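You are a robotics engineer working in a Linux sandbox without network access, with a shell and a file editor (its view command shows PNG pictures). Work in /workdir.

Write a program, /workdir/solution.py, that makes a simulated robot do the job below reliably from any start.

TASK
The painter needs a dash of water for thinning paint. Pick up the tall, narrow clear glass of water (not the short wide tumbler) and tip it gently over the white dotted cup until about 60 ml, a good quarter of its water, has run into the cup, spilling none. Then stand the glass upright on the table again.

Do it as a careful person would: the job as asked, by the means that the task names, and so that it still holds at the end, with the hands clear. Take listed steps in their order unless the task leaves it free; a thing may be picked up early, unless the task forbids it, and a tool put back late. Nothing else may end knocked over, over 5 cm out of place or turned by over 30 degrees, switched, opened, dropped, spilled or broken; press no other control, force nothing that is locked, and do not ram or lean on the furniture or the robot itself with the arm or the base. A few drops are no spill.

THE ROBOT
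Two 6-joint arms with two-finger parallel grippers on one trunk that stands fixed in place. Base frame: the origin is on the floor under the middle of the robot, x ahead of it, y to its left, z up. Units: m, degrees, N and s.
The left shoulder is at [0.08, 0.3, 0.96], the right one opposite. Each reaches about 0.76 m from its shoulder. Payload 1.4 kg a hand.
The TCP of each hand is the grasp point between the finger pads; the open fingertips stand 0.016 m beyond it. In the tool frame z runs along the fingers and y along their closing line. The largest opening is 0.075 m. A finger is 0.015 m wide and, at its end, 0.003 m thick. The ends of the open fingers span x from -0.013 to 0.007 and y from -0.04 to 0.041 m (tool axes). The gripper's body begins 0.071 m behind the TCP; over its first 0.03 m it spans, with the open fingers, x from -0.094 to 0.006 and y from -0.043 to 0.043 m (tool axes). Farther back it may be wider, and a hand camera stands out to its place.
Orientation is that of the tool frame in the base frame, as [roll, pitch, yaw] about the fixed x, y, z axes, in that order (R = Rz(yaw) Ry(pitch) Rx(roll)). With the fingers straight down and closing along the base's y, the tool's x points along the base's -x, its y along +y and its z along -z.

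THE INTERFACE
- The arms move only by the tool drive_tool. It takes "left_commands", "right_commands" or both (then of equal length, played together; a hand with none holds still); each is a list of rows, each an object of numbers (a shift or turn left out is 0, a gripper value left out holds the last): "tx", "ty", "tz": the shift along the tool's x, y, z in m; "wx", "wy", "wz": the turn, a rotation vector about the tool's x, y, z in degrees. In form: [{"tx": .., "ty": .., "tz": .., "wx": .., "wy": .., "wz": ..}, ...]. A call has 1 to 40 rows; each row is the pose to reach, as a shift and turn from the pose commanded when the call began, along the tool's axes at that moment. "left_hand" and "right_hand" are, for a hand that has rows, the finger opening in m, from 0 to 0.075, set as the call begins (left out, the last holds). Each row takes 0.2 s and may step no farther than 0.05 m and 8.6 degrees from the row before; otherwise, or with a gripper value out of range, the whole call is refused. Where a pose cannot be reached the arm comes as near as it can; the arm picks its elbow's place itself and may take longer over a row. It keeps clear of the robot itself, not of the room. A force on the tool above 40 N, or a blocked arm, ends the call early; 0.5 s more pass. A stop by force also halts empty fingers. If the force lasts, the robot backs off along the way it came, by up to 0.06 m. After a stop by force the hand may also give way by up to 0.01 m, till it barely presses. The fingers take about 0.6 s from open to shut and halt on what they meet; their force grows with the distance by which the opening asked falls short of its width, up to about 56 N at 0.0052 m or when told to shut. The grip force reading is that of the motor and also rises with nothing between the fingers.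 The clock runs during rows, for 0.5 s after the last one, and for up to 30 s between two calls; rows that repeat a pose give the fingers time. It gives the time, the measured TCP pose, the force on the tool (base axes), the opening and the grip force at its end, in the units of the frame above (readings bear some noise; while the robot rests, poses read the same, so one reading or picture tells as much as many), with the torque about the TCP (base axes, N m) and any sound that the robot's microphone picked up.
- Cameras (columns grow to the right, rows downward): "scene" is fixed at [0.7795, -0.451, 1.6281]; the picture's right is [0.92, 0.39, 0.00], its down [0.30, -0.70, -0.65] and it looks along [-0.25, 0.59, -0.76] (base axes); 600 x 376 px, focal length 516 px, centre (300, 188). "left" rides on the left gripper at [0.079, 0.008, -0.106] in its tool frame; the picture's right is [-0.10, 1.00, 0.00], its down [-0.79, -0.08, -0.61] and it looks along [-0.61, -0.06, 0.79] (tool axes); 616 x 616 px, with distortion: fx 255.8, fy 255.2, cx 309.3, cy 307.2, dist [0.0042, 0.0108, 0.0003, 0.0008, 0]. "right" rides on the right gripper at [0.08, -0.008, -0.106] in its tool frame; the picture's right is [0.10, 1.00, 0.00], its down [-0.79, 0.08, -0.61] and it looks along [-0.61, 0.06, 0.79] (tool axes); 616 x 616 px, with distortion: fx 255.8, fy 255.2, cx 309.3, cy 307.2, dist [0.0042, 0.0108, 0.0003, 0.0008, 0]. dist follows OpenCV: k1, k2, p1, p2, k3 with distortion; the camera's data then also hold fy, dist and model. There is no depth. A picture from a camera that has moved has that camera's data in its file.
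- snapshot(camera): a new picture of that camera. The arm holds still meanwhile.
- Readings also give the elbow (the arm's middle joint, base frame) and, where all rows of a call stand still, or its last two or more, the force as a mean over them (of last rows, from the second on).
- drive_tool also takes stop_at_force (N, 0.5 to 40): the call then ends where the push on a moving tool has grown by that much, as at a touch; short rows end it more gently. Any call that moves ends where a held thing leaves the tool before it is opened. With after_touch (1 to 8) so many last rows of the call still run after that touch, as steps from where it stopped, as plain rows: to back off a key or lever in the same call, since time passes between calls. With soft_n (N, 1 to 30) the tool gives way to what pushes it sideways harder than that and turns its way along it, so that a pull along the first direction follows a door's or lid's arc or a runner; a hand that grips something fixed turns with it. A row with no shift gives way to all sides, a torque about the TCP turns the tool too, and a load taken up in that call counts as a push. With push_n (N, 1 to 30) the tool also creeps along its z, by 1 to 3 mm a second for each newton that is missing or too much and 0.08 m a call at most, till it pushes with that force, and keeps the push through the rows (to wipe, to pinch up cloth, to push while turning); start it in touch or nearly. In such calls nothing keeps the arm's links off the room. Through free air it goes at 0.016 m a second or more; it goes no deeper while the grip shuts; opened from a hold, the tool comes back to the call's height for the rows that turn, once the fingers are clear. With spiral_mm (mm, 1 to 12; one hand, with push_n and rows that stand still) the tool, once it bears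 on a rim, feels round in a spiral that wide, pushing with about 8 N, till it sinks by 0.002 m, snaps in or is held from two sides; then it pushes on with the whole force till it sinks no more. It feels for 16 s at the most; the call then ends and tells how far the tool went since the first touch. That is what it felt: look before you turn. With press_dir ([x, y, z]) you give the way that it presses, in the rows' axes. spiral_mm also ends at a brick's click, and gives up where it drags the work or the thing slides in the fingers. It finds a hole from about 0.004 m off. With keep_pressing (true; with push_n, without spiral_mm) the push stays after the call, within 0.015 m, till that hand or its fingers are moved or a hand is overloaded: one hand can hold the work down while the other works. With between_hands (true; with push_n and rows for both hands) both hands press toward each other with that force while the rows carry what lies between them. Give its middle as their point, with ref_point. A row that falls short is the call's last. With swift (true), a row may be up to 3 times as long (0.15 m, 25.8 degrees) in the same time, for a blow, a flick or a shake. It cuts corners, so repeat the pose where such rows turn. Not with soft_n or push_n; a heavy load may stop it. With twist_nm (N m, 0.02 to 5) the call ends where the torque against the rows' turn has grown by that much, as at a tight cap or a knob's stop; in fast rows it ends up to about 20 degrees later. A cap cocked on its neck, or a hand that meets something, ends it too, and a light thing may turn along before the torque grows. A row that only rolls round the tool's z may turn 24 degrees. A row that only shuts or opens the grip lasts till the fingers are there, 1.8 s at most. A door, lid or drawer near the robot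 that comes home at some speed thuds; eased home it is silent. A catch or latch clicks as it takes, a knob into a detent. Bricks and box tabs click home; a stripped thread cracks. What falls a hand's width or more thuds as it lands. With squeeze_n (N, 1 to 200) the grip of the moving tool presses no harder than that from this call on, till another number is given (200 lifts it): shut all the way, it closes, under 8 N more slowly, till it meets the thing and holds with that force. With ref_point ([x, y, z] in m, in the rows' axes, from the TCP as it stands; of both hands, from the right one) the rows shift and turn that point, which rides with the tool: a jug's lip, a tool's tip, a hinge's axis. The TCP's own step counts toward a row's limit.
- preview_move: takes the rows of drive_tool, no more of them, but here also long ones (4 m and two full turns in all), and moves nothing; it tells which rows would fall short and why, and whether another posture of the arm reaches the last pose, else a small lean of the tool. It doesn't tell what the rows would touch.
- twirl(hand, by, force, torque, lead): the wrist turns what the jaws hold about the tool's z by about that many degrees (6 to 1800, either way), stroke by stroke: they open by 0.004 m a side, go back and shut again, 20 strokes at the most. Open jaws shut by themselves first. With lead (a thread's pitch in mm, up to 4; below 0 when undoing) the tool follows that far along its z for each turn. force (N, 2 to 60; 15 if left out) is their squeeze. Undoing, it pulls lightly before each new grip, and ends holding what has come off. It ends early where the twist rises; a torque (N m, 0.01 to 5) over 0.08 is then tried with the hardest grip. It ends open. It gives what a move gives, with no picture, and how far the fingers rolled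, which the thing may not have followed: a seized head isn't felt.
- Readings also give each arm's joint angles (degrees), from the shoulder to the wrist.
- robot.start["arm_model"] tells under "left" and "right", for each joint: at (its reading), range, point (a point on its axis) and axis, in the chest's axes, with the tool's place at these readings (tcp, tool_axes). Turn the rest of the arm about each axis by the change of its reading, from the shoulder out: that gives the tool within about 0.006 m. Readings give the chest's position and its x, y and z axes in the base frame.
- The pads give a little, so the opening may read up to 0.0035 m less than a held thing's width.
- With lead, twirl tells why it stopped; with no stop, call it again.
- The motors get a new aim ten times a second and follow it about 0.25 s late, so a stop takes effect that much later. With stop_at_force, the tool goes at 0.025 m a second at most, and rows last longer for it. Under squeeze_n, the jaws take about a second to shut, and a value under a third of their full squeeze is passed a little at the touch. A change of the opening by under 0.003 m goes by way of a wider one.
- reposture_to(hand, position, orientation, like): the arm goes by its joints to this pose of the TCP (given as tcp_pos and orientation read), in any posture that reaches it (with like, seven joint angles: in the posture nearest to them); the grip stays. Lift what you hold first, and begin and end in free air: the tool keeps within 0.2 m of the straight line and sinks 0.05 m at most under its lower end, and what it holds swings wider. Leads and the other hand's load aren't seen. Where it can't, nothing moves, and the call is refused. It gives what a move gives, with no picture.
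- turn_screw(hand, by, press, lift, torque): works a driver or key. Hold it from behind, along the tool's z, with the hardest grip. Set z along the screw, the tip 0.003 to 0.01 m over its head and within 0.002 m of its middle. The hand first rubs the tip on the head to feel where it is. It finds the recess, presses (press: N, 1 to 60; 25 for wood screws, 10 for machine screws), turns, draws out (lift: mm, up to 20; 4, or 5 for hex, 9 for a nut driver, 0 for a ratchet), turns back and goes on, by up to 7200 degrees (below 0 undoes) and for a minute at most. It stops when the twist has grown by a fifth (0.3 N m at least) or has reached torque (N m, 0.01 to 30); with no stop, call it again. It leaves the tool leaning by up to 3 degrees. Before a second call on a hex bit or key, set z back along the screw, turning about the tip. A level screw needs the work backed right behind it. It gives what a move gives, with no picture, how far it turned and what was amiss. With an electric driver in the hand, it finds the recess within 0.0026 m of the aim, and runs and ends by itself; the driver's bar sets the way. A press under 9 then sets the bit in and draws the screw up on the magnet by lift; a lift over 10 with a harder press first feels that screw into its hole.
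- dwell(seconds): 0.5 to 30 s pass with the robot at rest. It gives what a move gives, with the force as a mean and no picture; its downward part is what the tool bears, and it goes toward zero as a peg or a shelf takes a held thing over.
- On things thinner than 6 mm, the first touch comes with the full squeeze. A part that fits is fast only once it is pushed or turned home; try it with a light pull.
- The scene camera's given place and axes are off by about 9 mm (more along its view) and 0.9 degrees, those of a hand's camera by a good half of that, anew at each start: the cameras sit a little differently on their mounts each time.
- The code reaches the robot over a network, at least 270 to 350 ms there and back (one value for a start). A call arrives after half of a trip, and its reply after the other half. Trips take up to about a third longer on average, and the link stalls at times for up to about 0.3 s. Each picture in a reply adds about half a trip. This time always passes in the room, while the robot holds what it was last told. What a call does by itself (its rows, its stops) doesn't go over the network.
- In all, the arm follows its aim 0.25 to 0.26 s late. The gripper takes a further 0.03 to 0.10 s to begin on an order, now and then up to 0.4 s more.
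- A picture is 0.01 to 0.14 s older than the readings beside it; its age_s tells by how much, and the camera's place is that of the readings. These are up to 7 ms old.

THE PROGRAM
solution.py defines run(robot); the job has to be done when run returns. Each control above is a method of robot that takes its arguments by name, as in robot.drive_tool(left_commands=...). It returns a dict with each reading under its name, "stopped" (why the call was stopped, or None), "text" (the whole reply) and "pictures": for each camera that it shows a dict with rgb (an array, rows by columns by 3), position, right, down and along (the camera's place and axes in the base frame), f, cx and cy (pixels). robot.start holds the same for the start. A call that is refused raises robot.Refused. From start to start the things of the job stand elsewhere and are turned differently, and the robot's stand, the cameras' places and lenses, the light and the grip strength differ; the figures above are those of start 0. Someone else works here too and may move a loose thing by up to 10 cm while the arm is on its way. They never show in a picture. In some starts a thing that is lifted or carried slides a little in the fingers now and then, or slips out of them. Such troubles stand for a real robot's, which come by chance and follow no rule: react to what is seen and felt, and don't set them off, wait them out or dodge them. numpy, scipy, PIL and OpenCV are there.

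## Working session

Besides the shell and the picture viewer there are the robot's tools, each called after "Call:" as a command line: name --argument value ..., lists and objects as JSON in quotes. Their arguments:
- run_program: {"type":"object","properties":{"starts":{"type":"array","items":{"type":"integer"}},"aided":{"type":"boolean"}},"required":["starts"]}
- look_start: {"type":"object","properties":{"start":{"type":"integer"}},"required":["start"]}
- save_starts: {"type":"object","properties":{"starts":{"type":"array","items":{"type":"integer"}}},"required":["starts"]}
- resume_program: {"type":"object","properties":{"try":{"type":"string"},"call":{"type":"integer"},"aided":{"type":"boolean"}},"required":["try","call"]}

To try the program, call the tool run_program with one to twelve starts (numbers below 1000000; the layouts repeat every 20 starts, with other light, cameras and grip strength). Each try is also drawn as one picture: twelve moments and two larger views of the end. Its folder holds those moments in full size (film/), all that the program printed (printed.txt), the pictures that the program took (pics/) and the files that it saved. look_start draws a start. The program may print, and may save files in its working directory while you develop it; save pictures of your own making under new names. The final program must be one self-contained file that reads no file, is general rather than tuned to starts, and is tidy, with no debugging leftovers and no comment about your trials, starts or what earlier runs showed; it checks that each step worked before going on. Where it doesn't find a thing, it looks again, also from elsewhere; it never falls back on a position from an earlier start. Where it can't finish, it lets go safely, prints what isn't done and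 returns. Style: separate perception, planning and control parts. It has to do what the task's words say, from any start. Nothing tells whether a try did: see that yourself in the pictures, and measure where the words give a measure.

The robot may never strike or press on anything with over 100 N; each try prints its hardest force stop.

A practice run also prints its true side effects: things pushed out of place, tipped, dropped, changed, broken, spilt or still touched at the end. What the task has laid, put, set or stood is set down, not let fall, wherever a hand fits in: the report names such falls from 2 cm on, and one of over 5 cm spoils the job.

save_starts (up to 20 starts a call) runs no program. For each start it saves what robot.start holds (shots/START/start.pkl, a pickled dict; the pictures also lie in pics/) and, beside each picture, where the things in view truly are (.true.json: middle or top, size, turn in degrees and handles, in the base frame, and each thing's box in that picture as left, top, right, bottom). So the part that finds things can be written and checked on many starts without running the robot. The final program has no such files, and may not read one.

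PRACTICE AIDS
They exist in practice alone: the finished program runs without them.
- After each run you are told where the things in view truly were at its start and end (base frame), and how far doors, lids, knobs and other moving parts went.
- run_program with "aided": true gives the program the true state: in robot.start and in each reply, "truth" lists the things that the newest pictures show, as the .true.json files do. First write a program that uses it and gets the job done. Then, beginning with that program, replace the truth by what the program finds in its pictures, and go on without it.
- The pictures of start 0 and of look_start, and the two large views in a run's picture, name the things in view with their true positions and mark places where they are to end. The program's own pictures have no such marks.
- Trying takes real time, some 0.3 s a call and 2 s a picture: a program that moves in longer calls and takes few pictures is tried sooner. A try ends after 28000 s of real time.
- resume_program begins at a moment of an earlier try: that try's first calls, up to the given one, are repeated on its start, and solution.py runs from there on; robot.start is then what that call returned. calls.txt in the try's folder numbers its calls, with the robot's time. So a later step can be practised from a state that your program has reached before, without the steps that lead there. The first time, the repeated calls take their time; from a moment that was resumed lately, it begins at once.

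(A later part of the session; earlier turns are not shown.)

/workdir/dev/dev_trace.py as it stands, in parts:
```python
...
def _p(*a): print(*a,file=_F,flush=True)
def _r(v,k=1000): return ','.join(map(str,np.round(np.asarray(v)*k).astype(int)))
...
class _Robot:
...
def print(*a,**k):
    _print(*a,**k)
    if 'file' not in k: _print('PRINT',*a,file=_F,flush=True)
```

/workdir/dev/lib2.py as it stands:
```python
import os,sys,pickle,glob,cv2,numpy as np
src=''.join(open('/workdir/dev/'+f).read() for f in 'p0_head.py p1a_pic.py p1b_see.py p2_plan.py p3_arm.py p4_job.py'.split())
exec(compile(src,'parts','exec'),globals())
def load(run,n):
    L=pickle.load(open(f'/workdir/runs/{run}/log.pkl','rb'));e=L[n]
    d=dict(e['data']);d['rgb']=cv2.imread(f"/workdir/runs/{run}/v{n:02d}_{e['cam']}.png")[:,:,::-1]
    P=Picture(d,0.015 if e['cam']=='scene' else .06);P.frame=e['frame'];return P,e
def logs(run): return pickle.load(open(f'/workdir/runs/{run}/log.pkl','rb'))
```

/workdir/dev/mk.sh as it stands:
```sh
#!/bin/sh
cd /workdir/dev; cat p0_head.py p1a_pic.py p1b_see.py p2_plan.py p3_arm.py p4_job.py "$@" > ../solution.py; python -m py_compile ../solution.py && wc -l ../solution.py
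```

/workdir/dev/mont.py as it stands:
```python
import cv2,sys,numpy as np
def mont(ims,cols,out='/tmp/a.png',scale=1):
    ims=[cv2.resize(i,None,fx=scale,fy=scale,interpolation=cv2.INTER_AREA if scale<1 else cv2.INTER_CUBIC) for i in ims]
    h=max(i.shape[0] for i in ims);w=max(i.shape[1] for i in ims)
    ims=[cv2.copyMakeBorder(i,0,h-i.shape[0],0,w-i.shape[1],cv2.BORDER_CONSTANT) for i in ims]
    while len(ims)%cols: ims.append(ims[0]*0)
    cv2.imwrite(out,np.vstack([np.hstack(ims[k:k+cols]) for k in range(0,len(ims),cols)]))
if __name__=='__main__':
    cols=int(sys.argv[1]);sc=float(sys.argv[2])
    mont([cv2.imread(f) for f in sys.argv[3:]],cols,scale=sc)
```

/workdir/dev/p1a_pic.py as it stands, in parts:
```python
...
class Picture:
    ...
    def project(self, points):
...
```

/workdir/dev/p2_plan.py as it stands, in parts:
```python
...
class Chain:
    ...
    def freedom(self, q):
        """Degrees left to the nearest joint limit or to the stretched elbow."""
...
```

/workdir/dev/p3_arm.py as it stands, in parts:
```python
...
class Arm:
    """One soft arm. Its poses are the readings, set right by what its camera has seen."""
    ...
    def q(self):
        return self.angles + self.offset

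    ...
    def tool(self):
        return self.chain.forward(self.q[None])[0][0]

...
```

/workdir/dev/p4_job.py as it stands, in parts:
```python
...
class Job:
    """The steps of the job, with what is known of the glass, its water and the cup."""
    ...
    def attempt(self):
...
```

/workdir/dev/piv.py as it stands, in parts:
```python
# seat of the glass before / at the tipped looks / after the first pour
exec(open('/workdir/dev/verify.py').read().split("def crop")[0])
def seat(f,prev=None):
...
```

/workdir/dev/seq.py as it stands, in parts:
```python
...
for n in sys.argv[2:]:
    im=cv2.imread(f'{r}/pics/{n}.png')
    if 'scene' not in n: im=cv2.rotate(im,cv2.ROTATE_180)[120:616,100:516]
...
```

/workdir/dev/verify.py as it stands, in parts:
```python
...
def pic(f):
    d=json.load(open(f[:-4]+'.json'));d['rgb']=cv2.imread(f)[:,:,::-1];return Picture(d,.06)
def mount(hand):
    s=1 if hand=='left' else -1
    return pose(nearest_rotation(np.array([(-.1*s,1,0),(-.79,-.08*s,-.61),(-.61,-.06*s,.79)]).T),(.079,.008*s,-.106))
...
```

Call:
resume_program --try "039_start2002" --call 24

```text
start 2002: the program ran to its end; ended at 101 s after 5 calls; force stops 0; side effects: brush jar is still touched; picture: runs/041_start2002/film.png
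truly, at the start (base frame, m): tall glass middle [0.518, -0.053, 0.835], turned 69.0 degrees; dotted coffee cup middle [0.543, 0.248, 0.798], turned -85.0 degrees; painting table top [0.82, 0.25, 0.76], turned -90.0 degrees; title card middle [0.675, -0.325, 0.762], its own corners [[0.635, -0.263, 0.76], [0.639, -0.39, 0.76], [0.715, -0.387, 0.76], [0.711, -0.26, 0.76]], 100% lying open; eraser middle [0.7, -0.22, 0.766], turned -164.0 degrees; daisy sketch card middle [0.69, -0.135, 0.762], its own corners [[0.641, -0.094, 0.76], [0.634, -0.167, 0.76], [0.739, -0.176, 0.76], [0.745, -0.103, 0.76]], 100% lying open; ink pad middle [0.71, -0.475, 0.768], turned -90.0 degrees; plum paint marker middle [0.744, 0.313, 0.767], turned -125.0 degrees; white paint marker middle [0.758, 0.299, 0.768], turned -155.0 degrees; plum marker cap middle [0.763, 0.357, 0.769], turned -126.0 degrees; white marker cap middle [0.775, 0.344, 0.769], turned -155.0 degrees; stained backing sheet middle [0.776, 0.28, 0.76], its own corners [[0.666, 0.385, 0.76], [0.644, 0.205, 0.761], [0.887, 0.175, 0.761], [0.909, 0.356, 0.76]], 100% lying open; drawing pencil middle [0.79, -0.28, 0.764], turned -78.0 degrees; pink marker cap middle [0.778, 0.211, 0.768], turned 147.0 degrees; dark blue marker cap middle [0.792, 0.428, 0.767], turned -37.0 degrees; blank watercolour card middle [0.7, 0.585, 0.761], its own corners [[0.645, 0.618, 0.76], [0.65, 0.545, 0.76], [0.755, 0.552, 0.76], [0.75, 0.626, 0.76]], 100% lying open
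truly, at the end (base frame, m): tall glass middle [0.543, 0.118, 0.853], turned 114.0 degrees; dotted coffee cup middle [0.543, 0.248, 0.798], turned -85.0 degrees; painting table top [0.82, 0.25, 0.76], turned -90.0 degrees; paper test strip middle [0.762, 0.069, 0.761], its own corners [[0.749, 0.148, 0.76], [0.754, -0.01, 0.76], [0.776, -0.009, 0.76], [0.77, 0.148, 0.76]], 100% lying open; pink marker cap middle [0.778, 0.211, 0.768], turned 147.0 degrees; pink paint marker middle [0.806, 0.161, 0.766], turned -110.0 degrees; plum paint marker middle [0.744, 0.313, 0.767], turned -125.0 degrees; white paint marker middle [0.758, 0.299, 0.768], turned -155.0 degrees; stained backing sheet middle [0.776, 0.28, 0.76], its own corners [[0.666, 0.385, 0.76], [0.644, 0.205, 0.761], [0.887, 0.175, 0.761], [0.909, 0.356, 0.76]], 100% lying open; yellow paint marker middle [0.843, 0.106, 0.767], turned -123.0 degrees; daisy sketch card middle [0.69, -0.135, 0.762], its own corners [[0.641, -0.094, 0.76], [0.634, -0.167, 0.76], [0.739, -0.176, 0.76], [0.745, -0.103, 0.76]], 100% lying open; orange paint marker middle [0.848, 0.056, 0.767], turned -123.0 degrees; flower painting middle [0.818, 0.284, 0.762], its own corners [[0.739, 0.342, 0.761], [0.739, 0.226, 0.761], [0.898, 0.226, 0.763], [0.897, 0.342, 0.766]], 100% lying open; red paint marker middle [0.875, 0.125, 0.767], turned -126.0 degrees; white marker cap middle [0.775, 0.344, 0.769], turned -155.0 degrees; plum marker cap middle [0.763, 0.357, 0.769], turned -126.0 degrees
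37 rows 54 ml; pitch 26.9
```

```bash
cd /workdir/dev; cat > last.py <<'E'
import sys,glob,os,cv2,numpy as np
from mont import mont
ims=[]
for r in sys.argv[1:]:
    f=[f for f in sorted(glob.glob(r+'/pics/*.png')) if 'scene' not in f][-1]
    im=cv2.rotate(cv2.imread(f),cv2.ROTATE_180)[160:616,100:516];im=np.uint8(255*(im/255.)**.6).copy()
    cv2.putText(im,os.path.basename(r.rstrip('/')),(3,14),0,.45,(0,255,255));ims.append(im)
mont(ims,3)
E
python last.py ../runs/041_*
```

```text
(no output)
```

View /tmp/a.png

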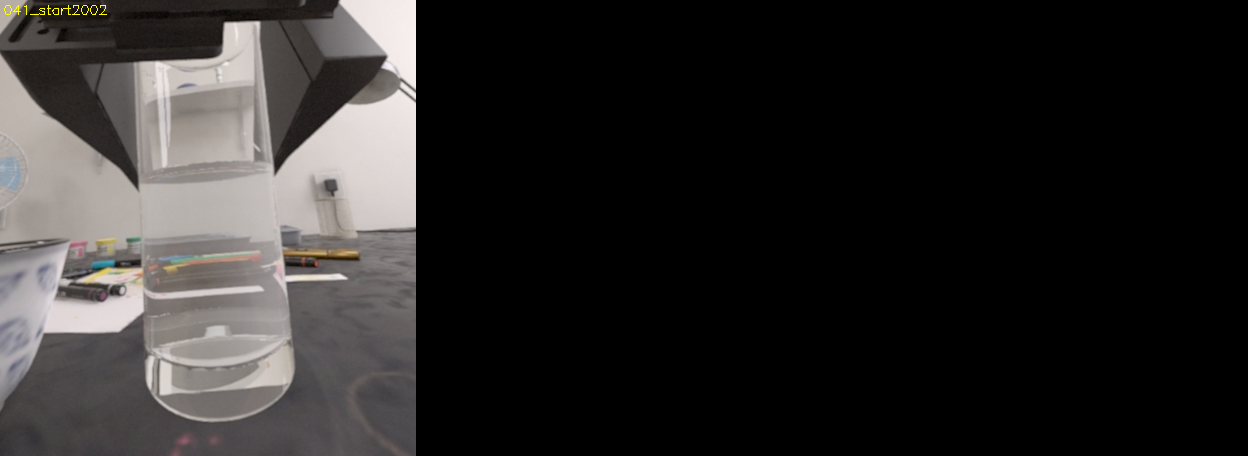

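```bash
cd /workdir/dev; cat > top.py <<'E'
# usage: top.py run pic.. : the table from above round (x,y), from pictures
exec(open('/workdir/dev/verify.py').read().split("def mount")[0])
r=sys.argv[1];x0,y0=map(float,sys.argv[2].split(','));ims=[]
for n in sys.argv[3:]:
    f=f'{r}/pics/{n}.png';P=pic(f);u,v=np.meshgrid(np.arange(420),np.arange(420))
    pts=np.stack([x0+(210-v)*.0008,y0+(210-u)*.0008,0*u+.76],-1);p=np.float32(P.project(pts))
    im=cv2.remap(cv2.imread(f),p[...,0],p[...,1],cv2.INTER_CUBIC);im=np.uint8(255*(im/255.)**.6)
    for k in range(-3,4): cv2.putText(im,f'{y0+k*.05:.2f}',(int(210-k*62.5)-12,414),0,.35,(0,255,0));cv2.putText(im,f'{x0+k*.05:.2f}',(0,int(210-k*62.5)+4),0,.35,(0,255,0))
    cv2.putText(im,n,(50,14),0,.5,(0,255,255));ims.append(im)
mont(ims,3)
E
python top.py ../runs/038_start2002 .55,.15 061_left 045_left 036_left; cp /tmp/a.png /tmp/b.png; python - <<'E'
import cv2,numpy as np
a=cv2.imread('/tmp/b.png');ims=[]
for n in ('032','036','048'):
    im=cv2.rotate(cv2.imread(f'/workdir/runs/038_start2002/pics/{n}_left.png'),cv2.ROTATE_180)[170:380,150:360]
    ims.append(cv2.resize(np.uint8(255*(im/255.)**.55),(420,420),interpolation=cv2.INTER_CUBIC))
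cv2.imwrite('/tmp/a.png',np.vstack([a[:,:1260],np.hstack(ims)]))
E
```

```text
(no output)
```

View /tmp/a.png

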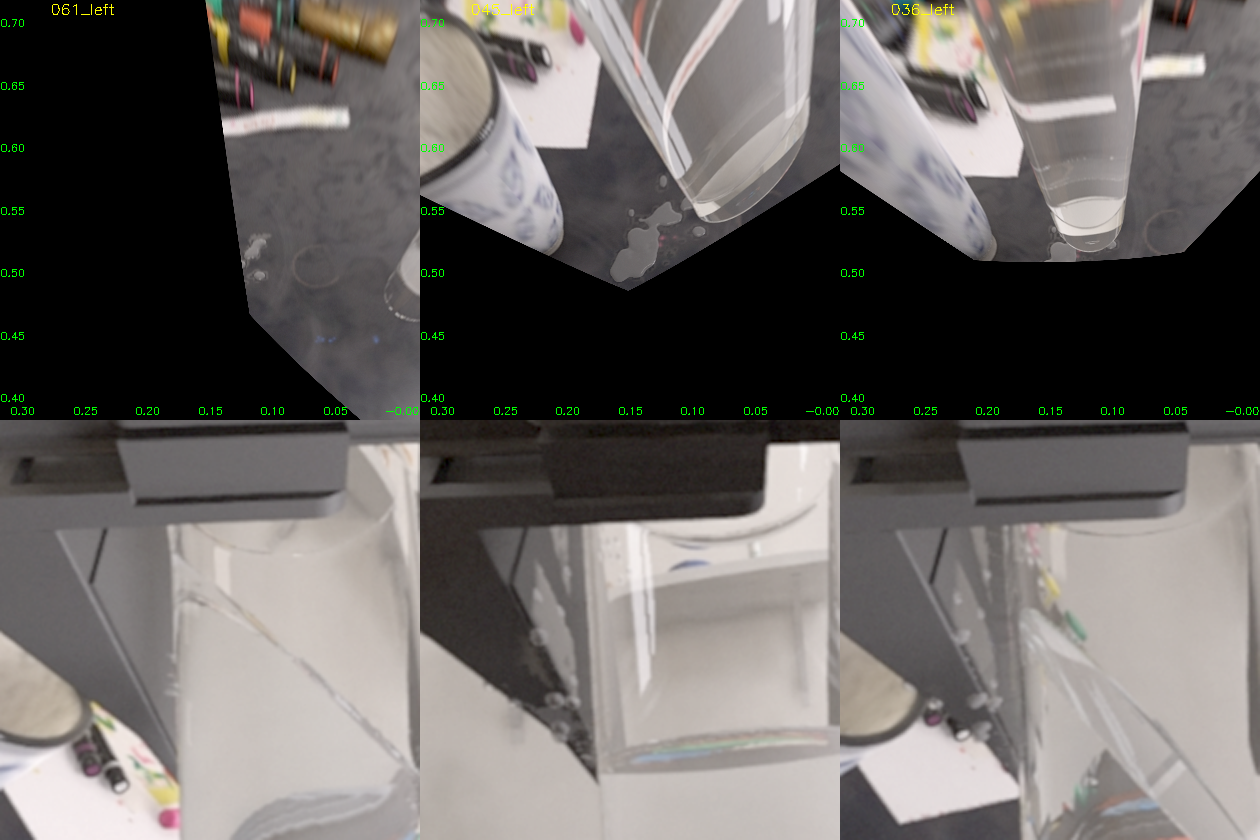

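```bash
cd /workdir/dev; python - <<'E'
import cv2,numpy as np,glob
ims=[]
for f,c in (('../runs/038_start2002/film/06_85s.png',(360,230)),('../runs/038_start2002/film/09_113s.png',(375,240)),('../runs/038_start2002/film/10_136s.png',(310,270))):
    im=cv2.imread(f);print(im.shape);im=im[c[1]-70:c[1]+70,c[0]-70:c[0]+70];ims.append(cv2.resize(np.uint8(255*(im/255.)**.55),(420,420),interpolation=cv2.INTER_CUBIC))
row2=[]
for f in sorted(glob.glob('../runs/038_start2001/film/*'))[6:9]:
    im=cv2.imread(f)[170:390,220:440];row2.append(cv2.resize(np.uint8(255*(im/255.)**.55),(420,420),interpolation=cv2.INTER_CUBIC))
cv2.imwrite('/tmp/a.png',np.vstack([np.hstack(ims),np.hstack(row2)]))
E
cat > seats.py <<'E'
import sys,pickle,numpy as np,os
for r in sys.argv[1:]:
    if not os.path.exists(r+'/log.pkl'): continue
    L=pickle.load(open(r+'/log.pkl','rb'));out=[];last=None
    for e in L:
        g=e['grip']
        if g is None or e['cam']=='scene': continue
        s=f"{np.degrees(np.arcsin(-g[2,2])):.0f}/{g[2,3]*1e3:.0f}/{g[0,3]*1e3:.0f}"
        out.append((f"[{e['tilt']:.0f}]" if e['tilt'] else '')+(s if s!=last else '='));last=s
    print(os.path.basename(r),' '.join(out[:14]))
E
python seats.py ../runs/03[5679]_* ../runs/022_* | cut -c1-170
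```

```text
(400, 640, 3)
(400, 640, 3)
(400, 640, 3)
035_start1006 20/83/2 = 17/137/14 20/81/2 = = 16/133/2 20/80/-0 20/80/0 20/80/1 [35]= [52]= = 22/81/2
035_start1016 20/83/3 = 20/82/3 [35]= [52]= = 25/82/2 [35]26/82/2 [52]30/83/2 = 31/83/2 35/85/2
035_start1018 10/95/3 = 10/96/3 [35]= [52]= = = =
036_start1000 20/80/1 = 21/82/0 [35]= [52]23/85/1 = 30/88/0 =
036_start1001 20/82/3 20/82/4 = [35]= [52]= = = =
036_start1006 20/84/2 = = [35]= [52]= = = =
036_start1016 20/82/4 20/81/2 = 21/85/1 [35]= [52]= 26/89/-1 26/89/-0 26/89/-1
036_start1018 10/95/2 10/96/2 = [35]11/96/2 [52]= = = =
037_start1000 20/81/2 20/80/1 17/135/2 20/82/3 21/82/3 = [35]= [52]= = = =
037_start1001 21/81/3 21/81/2 = [35]21/80/2 [52]= = = =
037_start1006 20/83/2 = = [35]23/86/2 [52]= = 26/86/1 [35]26/86/2 [52]= 31/87/1 35/92/0 35/93/0
037_start1009 20/79/3 20/79/4 = [35]21/79/6 [52]22/81/8 22/81/9 20/85/14 =
037_start1014 20/81/3 = 16/141/7 20/82/4 20/81/2 = 14/152/-0 20/81/3 20/81/2 16/137/5 20/80/2 = 16/138/5 20/83/4
039_start2002 21/80/2 = 21/79/2 [35]= [52]= 23/80/4 = =
039_start2009 20/81/1 20/81/2 = [35]= [52]= = = =
```

View /tmp/a.png

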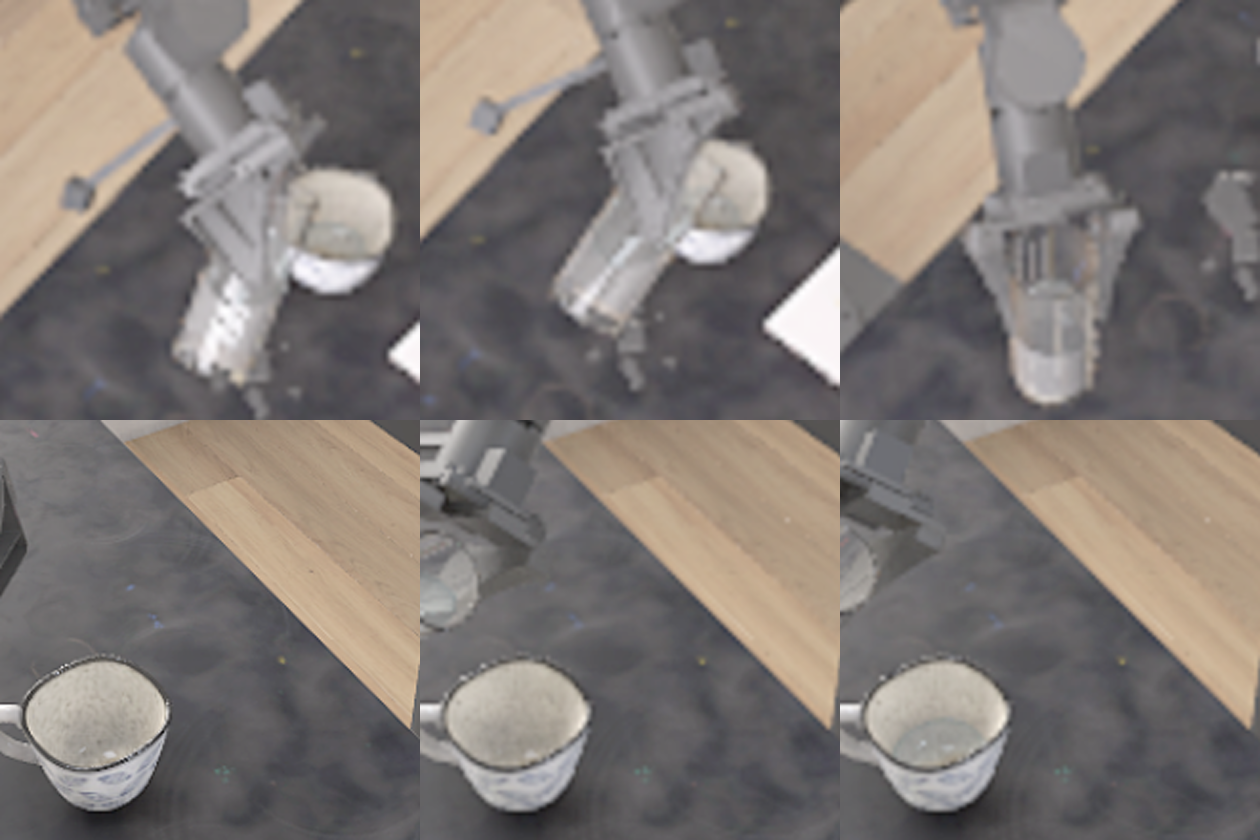

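```bash
cd /workdir/dev; cat ad3.py; python - <<'E'
import pickle
L=pickle.load(open('/workdir/dev/lay.pkl','rb'));print(type(L),len(L));print(list(L.items())[0] if isinstance(L,dict) else L[0])
E
time OMP_NUM_THREADS=1 python ad3.py
```

```text
exec(open('/workdir/dev/lib2.py').read())
L=pickle.load(open('lay.pkl','rb'))
from multiprocessing import Pool
print(GLASS_WEIGHT + WATER_WEIGHT * water_ml(FULL_LEVEL))
def show(n):
    s,foot,cf,h=L[n];cup=Cup(cf,h);chains={h:Chain(s,h) for h in('left','right')}
    p=plan_job(chains,foot,cup);ch=chains[p.hand];place=upright(foot,p.yaw)
    hov=plan_hover(ch,p.grip,place,cup);pour,cost=plan_pour(ch,p.grip,cup,foot)
    G=np.concatenate([[hov],pour.poses(cup,(0,35,52,68))]);q,fr,cg,tg=room(ch,p.grip,G,cup)
    sw=(bearing(hov[:3,0])-p.yaw+180)%360-180;sp=(bearing(G[1][:3,0])-p.yaw+180)%360-180
    return f"{n:2d} {p.hand[0]} pitch {np.degrees(np.arcsin(-p.grip[2,2])):.0f} cost {p.cost:.1f} hover {sw:.0f} {np.linalg.norm(hov[:2,3]-foot[:2]):.3f} pouryaw {sp:.0f} way {np.linalg.norm(G[1][:2,3]-foot[:2]):.2f} droop {np.linalg.norm(ch.droop(q,5.04,balance_point(p.grip)),axis=1).round(1)} q5 {q[:2,4].round()} spin {pour.spin} rise {pour.rise} free {fr.min():.0f} cupgap {(cg*1e3).round()}"
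with Pool(2) as P: print('\n'.join(P.map(show,range(20))))
<class 'list'> 20
({'arm_model': {'left': {'at': [0.25, 26.3, 0.0, 92.2, 62.32, 90.73, -0.21], 'range': [[-148.0, 173.0], [-88.0, 118.0], [0.0, 0.0], [2.0, 175.0], [-88.0, 88.0], [2.0, 178.0], [-118.0, 118.0]], 'point': [[0.06, 0.3, -0.0409], [0.08, 0.2999, 0.0], [0.08, 0.2999, 0.0], [0.197, 0.2994, 0.2367], [0.4409, 0.2983, 0.1725], [0.4794, 0.2982, 0.0979], [0.4394, 0.2988, 0.0632]], 'axis': [[0.0, 0.0, -1.0], [0.0044, 1.0, 0.0], [0.0, 0.0, 0.0], [0.0044, 1.0, 0.0], [0.0044, 1.0, 0.0], [0.9999, -0.0044, -0.0142], [0.0142, -0.0127, 0.9998]], 'slides': [False, False, False, False, False, False, False], 'tcp': [0.3935, 0.3008, -0.0671], 'tool_axes': [[-0.9999, 0.0081, 0.0143], [0.0082, 0.9999, 0.0126], [-0.0142, 0.0127, -0.9998]]}, 'right': {'at': [-0.27, 26.79, 0.0, 93.33, 59.89, 90.41, -0.29], 'range': [[-148.0, 173.0], [-88.0, 118.0], [0.0, 0.0], [2.0, 175.0], [-88.0, 88.0], [2.0, 178.0], [-118.0, 118.0]], 'point': [[0.06, -0.3, -0.0409], [0.08, -0.3001, 0.0], [0.08, -0.3001, 0.0], [0.199, -0.3006, 0.2357], [0.441, -0.3018, 0.1646], [0.4805, -0.302, 0.0906], [0.441, -0.3021, 0.0553]], 'axis': [[0.0, 0.0, 1.0], [0.0048, 1.0, 0.0], [0.0, 0.0, 0.0], [0.0048, 1.0, 0.0], [0.0048, 1.0, 0.0], [-1.0, 0.0048, 0.0002], [-0.0002, -0.0072, -1.0]], 'slides': [False, False, False, False, False, False, False], 'tcp': [0.397, -0.303, -0.0757], 'tool_axes': [[-1.0, -0.0004, 0.0002], [-0.0004, 1.0, -0.0072], [-0.0002, -0.0072, -1.0]]}}, 'chest axes': [[1.0, 0.0, 0.0], [0.0, 1.0, 0.0], [0.0, 0.0, 1.0]], 'chest position': [-0.0001, -0.0001, 0.96]}, array([ 0.728, -0.018,  0.76 ]), array([0.614, 0.138, 0.76 ]), np.float64(155.46235106069014))
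5.036562529323787
 0 r pitch 20 cost 4.4 hover 30 0.025 pouryaw 30 way 0.06 droop [9.2 9.3 9.6 9.2 8.6] q5 [56. 60.] spin -65 rise 0.056 free 23 cupgap [96. 50. 41. 30. 25.]
 1 r pitch 20 cost 4.4 hover 0 0.000 pouryaw -22 way 0.07 droop [8.8 9.9 9.5 8.8 8.1] q5 [55. 77.] spin -75 rise 0.056 free 29 cupgap [38. 33. 31. 26. 23.]
 2 l pitch 20 cost 3.2 hover 10 0.000 pouryaw 46 way 0.17 droop [9.3 8.  9.4 9.3 8.8] q5 [102. 128.] spin -75 rise 0.056 free 42 cupgap [182.  50.  41.  29.  24.]
 3 l pitch 20 cost 3.0 hover 30 0.000 pouryaw 42 way 0.17 droop [8.9 8.1 9.5 9.4 8.9] q5 [125. 127.] spin -75 rise 0.056 free 44 cupgap [190.  50.  41.  29.  24.]
 4 l pitch 20 cost 2.7 hover 20 0.000 pouryaw 39 way 0.11 droop [9.1 8.3 9.  8.6 7.9] q5 [114. 125.] spin -65 rise 0.056 free 53 cupgap [120.  26.  28.  24.  21.]
 5 l pitch 20 cost 2.6 hover 0 0.000 pouryaw 10 way 0.01 droop [8.8 8.3 9.  8.6 7.9] q5 [115. 126.] spin -65 rise 0.056 free 52 cupgap [53. 50. 41. 30. 25.]
 6 l pitch 20 cost 5.0 hover 0 0.000 pouryaw 6 way 0.07 droop [9.3 8.5 9.1 8.7 8. ] q5 [114. 124.] spin -65 rise 0.056 free 54 cupgap [40. 50. 41. 30. 25.]
 7 l pitch 20 cost 2.7 hover 20 0.000 pouryaw 37 way 0.10 droop [9.1 8.2 9.  8.5 7.8] q5 [114. 126.] spin -65 rise 0.056 free 52 cupgap [125.  50.  41.  30.  25.]
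 8 l pitch 20 cost 3.2 hover 20 0.025 pouryaw 18 way 0.16 droop [9.  8.3 9.6 9.4 9. ] q5 [125. 126.] spin -75 rise 0.056 free 39 cupgap [97. 50. 41. 29. 24.]
 9 l pitch 20 cost 2.8 hover 20 0.000 pouryaw 37 way 0.13 droop [9.3 8.1 9.5 9.3 8.8] q5 [114. 127.] spin -75 rise 0.056 free 43 cupgap [132.  50.  41.  29.  24.]
10 l pitch 20 cost 3.0 hover 30 0.025 pouryaw 31 way 0.12 droop [9.1 8.7 9.3 8.8 8.2] q5 [124. 123.] spin -65 rise 0.056 free 32 cupgap [107.  50.  41.  30.  25.]
11 l pitch 20 cost 2.9 hover 0 0.000 pouryaw 24 way 0.03 droop [9.1 7.5 9.3 9.6 9.4] q5 [114. 140.] spin -65 rise 0.056 free 38 cupgap [63. 50. 41. 30. 25.]
12 l pitch 20 cost 2.5 hover 20 0.000 pouryaw 45 way 0.04 droop [9.2 7.5 9.3 9.6 9.4] q5 [114. 141.] spin -65 rise 0.056 free 37 cupgap [75. 50. 41. 30. 25.]
13 l pitch 20 cost 2.7 hover 20 0.000 pouryaw 19 way 0.07 droop [8.9 8.6 9.2 8.8 8.1] q5 [125. 124.] spin -65 rise 0.056 free 49 cupgap [81. 50. 41. 30. 25.]
14 r pitch 20 cost 2.4 hover 30 0.000 pouryaw 30 way 0.05 droop [9.  8.9 9.4 8.9 8.3] q5 [55. 58.] spin -65 rise 0.056 free 42 cupgap [79. 50. 41. 30. 25.]
15 r pitch 20 cost 2.7 hover -10 0.000 pouryaw 18 way 0.08 droop [9.3 9.5 9.2 8.5 7.7] q5 [102.  75.] spin -75 rise 0.056 free 52 cupgap [108.  50.  41.  29.  25.]
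16 r pitch 20 cost 2.4 hover 30 0.000 pouryaw 31 way 0.05 droop [8.9 9.  9.4 9.  8.4] q5 [55. 58.] spin -65 rise 0.056 free 51 cupgap [91. 50. 41. 30. 25.]
17 r pitch 20 cost 2.8 hover 0 0.000 pouryaw 34 way 0.03 droop [8.8 9.3 8.4 7.5 6.6] q5 [115.  75.] spin -65 rise 0.056 free 52 cupgap [69. 50. 41. 30. 25.]
18 l pitch 15 cost 4.7 hover 30 0.050 pouryaw 16 way 0.22 droop [9.3 9.1 9.2 8.4 7.5] q5 [126. 110.] spin -75 rise 0.056 free 37 cupgap [119.  54.  41.  29.  23.]
19 l pitch 20 cost 3.0 hover 30 0.000 pouryaw 39 way 0.16 droop [8.9 8.2 9.5 9.4 8.9] q5 [125. 127.] spin -75 rise 0.056 free 45 cupgap [171.  50.  41.  29.  24.]
real	0m10.972s
user	0m20.048s
sys	0m0.325s
```

```bash
cd /workdir/dev; cat > tmp_hook.py <<'E'

def run(robot):
    job = Job(_Robot(robot))
    for _ in range(5):
        job.attempt()
        if job.poured > 45: break
_f2=Arm._follow
def _f3(self,path,weights):
    try: _f2(self,path,weights)
    finally: _p('     q',self.q.round(1).tolist(),'bias',_r(self.bias,10),'free',self.chain.freedom(self.q[None]).round(1),self.chain.freedom(path[-1:]).round(1),'tool',_r(self.tool[:3,3]),'read',_r(self.reading[:3,3]))
Arm._follow=_f3
E
./mk.sh dev_trace.py tmp_hook.py
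```

```text
1335 ../solution.py
```

Call:
run_program --starts '[2000]' --aided true

```text
start 2000: the program ran to its end; ended at 197 s after 65 calls; force stops 0; side effects: none; picture: runs/042_start2000/film.png
truly, at the start (base frame, m): tall glass middle [0.728, -0.018, 0.835], turned -131.0 degrees; dotted coffee cup middle [0.614, 0.138, 0.798], turned -88.0 degrees; painting table top [0.87, 0.2, 0.76], turned -90.0 degrees; title card middle [0.725, -0.375, 0.762], its own corners [[0.685, -0.313, 0.76], [0.689, -0.44, 0.76], [0.765, -0.437, 0.76], [0.761, -0.31, 0.76]], 100% lying open; eraser middle [0.75, -0.27, 0.766], turned -164.0 degrees; daisy sketch card middle [0.74, -0.185, 0.762], its own corners [[0.691, -0.144, 0.76], [0.684, -0.217, 0.76], [0.789, -0.226, 0.76], [0.795, -0.153, 0.76]], 100% lying open; plum paint marker middle [0.794, 0.263, 0.767], turned -125.0 degrees; ink pad middle [0.76, -0.525, 0.768], turned -90.0 degrees; white paint marker middle [0.808, 0.249, 0.768], turned -155.0 degrees; plum marker cap middle [0.813, 0.307, 0.769], turned -126.0 degrees; blank watercolour card middle [0.75, 0.535, 0.761], its own corners [[0.695, 0.568, 0.76], [0.7, 0.495, 0.76], [0.805, 0.502, 0.76], [0.8, 0.576, 0.76]], 100% lying open
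truly, at the end (base frame, m): tall glass middle [0.572, 0.014, 0.835], turned -148.0 degrees; dotted coffee cup middle [0.611, 0.139, 0.798], turned -100.0 degrees; paper test strip middle [0.812, 0.019, 0.761], its own corners [[0.799, 0.098, 0.76], [0.804, -0.06, 0.76], [0.826, -0.059, 0.76], [0.82, 0.098, 0.76]], 100% lying open; daisy sketch card middle [0.74, -0.185, 0.762], its own corners [[0.691, -0.144, 0.76], [0.684, -0.217, 0.76], [0.789, -0.226, 0.76], [0.795, -0.153, 0.76]], 100% lying open; plum paint marker middle [0.794, 0.263, 0.767], turned -125.0 degrees; white paint marker middle [0.808, 0.249, 0.768], turned -155.0 degrees
Trouble: the glass does not stand where it was expected.
Trouble: the glass does not stand where it was expected.
```

```bash
cd /workdir/runs/042_start2000; grep -vE "scene|find_cup|mount" trace.txt | sed -n 1,48p | cut -c1-175; grep plan_job trace.txt
```

```text
survey
    find_glass 0.46 738,-8,760
approach
    plan_job 0.64 left h0.089 yaw -14 cost 5.5
  move 14 t 11.2 W 0.0 gap 4 ang 0.2 sag 0.0 err 1,-2,2 dq 2,0,1,-6,2,1 w 0.0749   
     q [30.0, 39.1, 83.0, 0.3, 103.1, 8.4] bias -1,0,0,4,-1,-1 free [64.3] [64.2] tool 598,26,922 read 598,26,922
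    find_glass 0.46 738,-8,760
  pic 2 left off 0,0,0,0,0,0 tall 728,-18,835 0 dott 614,138,798 0
    fit_glass 0.54 s0.55 d -8,-8,-17 lean [3.1 4.2] tilt 5.2 foot 723,-18,743
  move 8 t 20.3 W 0.0 gap 4 ang 0.7 sag 0.0 err -1,1,-4 dq -1,1,3,2,-3,-1 w 0.0749   
     q [28.5, 54.7, 86.7, -35.4, 103.2, 3.6] bias 0,0,-2,3,1,-1 free [52.6] [52.4] tool 649,21,851 read 641,15,839
  pic 3 left off 0,-1,-2,-25,19,-44 tall 728,-18,835 0 dott 614,138,798 0
    fit_glass 0.48 s0.48 d 1,-2,-1 lean [-0.2  0.8] tilt 0.9 foot 745,-8,760
  move 4 t 24.4 W 0.0 gap 7 ang 0.7 sag 0.0 err -1,2,-1 dq 0,-2,1,7,2,-1 w 0.0749   
     q [27.9, 64.3, 66.8, -25.2, 103.1, 3.4] bias 0,1,-3,-2,-1,0 free [48.1] [48.] tool 693,4,851 read 686,0,839
  pic 4 left off 0,-1,-2,-25,10,-52 tall 728,-18,835 0 dott 614,138,798 0
    fit_glass 0.54 s0.55 d 1,-1,1 lean [0.1 0.4] tilt 0.4 foot 744,-13,761
  move 5 t 29.1 W 0.0 gap 2 ang 0.7 sag 0.0 err -2,2,-9 dq -1,-11,30,-5,-1,2 w 0.0749   
     q [26.9, 89.4, 16.7, 0.5, 101.8, 3.4] bias 0,7,-15,1,0,-1 free [-2.] [-5.] tool 744,-12,842 read 737,-15,829
  pic 5 left off 0,-1,-2,-26,8,-55 tall 728,-18,835 0 dott 614,138,798 0
    fit_glass 0.17 s0.18 d -8,-3,-8 lean [1.1 0.2] tilt 1.1 foot 734,-14,754
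PRINT Trouble: the glass does not stand where it was expected.
put_down
let_go
  move 9 t 36.8 W 0.0 gap 36 ang 6.1 sag 0.0 err 13,-3,41 dq -4,-19,1,-54,-1,-1 w 0.0749   
     q [28.8, 56.1, 84.6, -40.0, 104.0, 4.1] bias 0,0,0,0,0,0 free [48.] [53.4] tool 660,12,869 read 654,8,857
back_away
  move 6 t 38.8 W 0.0 gap 12 ang 1.0 sag 0.0 err -1,-1,-3 dq 1,2,0,2,-2,0 w 0.0749   
     q [29.9, 40.8, 80.1, 2.5, 102.6, 8.2] bias 0,-1,0,-1,1,0 free [61.4] [61.3] tool 602,23,918 read 593,21,908
survey
    find_glass 0.47 735,-6,760
approach
    plan_job 0.62 left h0.089 yaw -14 cost 5.1
  move 14 t 50.5 W 0.0 gap 4 ang 0.5 sag 0.0 err -1,-2,-1 dq 2,-1,5,-5,1,2 w 0.0749   
     q [30.0, 38.3, 84.6, -0.1, 103.1, 8.5] bias -1,1,-3,3,-1,-1 free [65.9] [65.4] tool 594,28,919 read 584,26,909
    find_glass 0.47 735,-6,760
  pic 8 left off 0,-1,-2,-26,8,-55 tall 725,-17,835 0 dott 611,139,798 0
    fit_glass 0.54 s0.54 d 2,-1,1 lean [-0.3 -0.3] tilt 0.5 foot 737,-8,761
  move 7 t 59.7 W 0.0 gap 5 ang 1.0 sag 0.0 err 0,2,0 dq -2,-3,3,1,-3,-1 w 0.0749   
     q [29.5, 53.7, 88.3, -36.3, 104.5, 4.0] bias 0,2,-4,2,1,-1 free [51.7] [51.5] tool 641,15,854 read 635,13,842
  pic 9 left off 0,-1,-2,-25,2,-56 tall 725,-17,835 0 dott 611,139,798 0
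    fit_glass 0.52 s0.52 d 4,0,0 lean [0.3 0.1] tilt 0.3 foot 738,-12,760
  move 5 t 64.7 W 0.0 gap 8 ang 0.7 sag 0.0 err -1,1,-1 dq 0,-1,0,6,1,0 w 0.0749   
     q [28.5, 63.6, 68.3, -26.0, 103.7, 3.7] bias 0,3,-4,-1,1,-1 free [49.5] [49.5] tool 688,1,851 read 681,-1,839
  pic 10 left off 0,-1,-2,-25,2,-56 tall 725,-17,835 0 dott 611,139,798 0
    fit_glass 0.55 s0.55 d 1,-1,1 lean [0.4 0.2] tilt 0.4 foot 739,-14,761
  move 5 t 69.5 W 0.0 gap 5 ang 1.1 sag 0.0 err -3,2,-12 dq 0,10,-9,17,2,-1 w 0.0749   
     q [27.2, 85.8, 24.4, -3.0, 102.6, 3.3] bias 0,-3,1,-12,-1,0 free [5.7] [6.5] tool 740,-12,839 read 733,-14,826
    plan_job 0.64 left h0.089 yaw -14 cost 5.5
    plan_job 0.62 left h0.089 yaw -14 cost 5.1
    plan_job 0.61 left h0.089 yaw -14 cost 5.0
```

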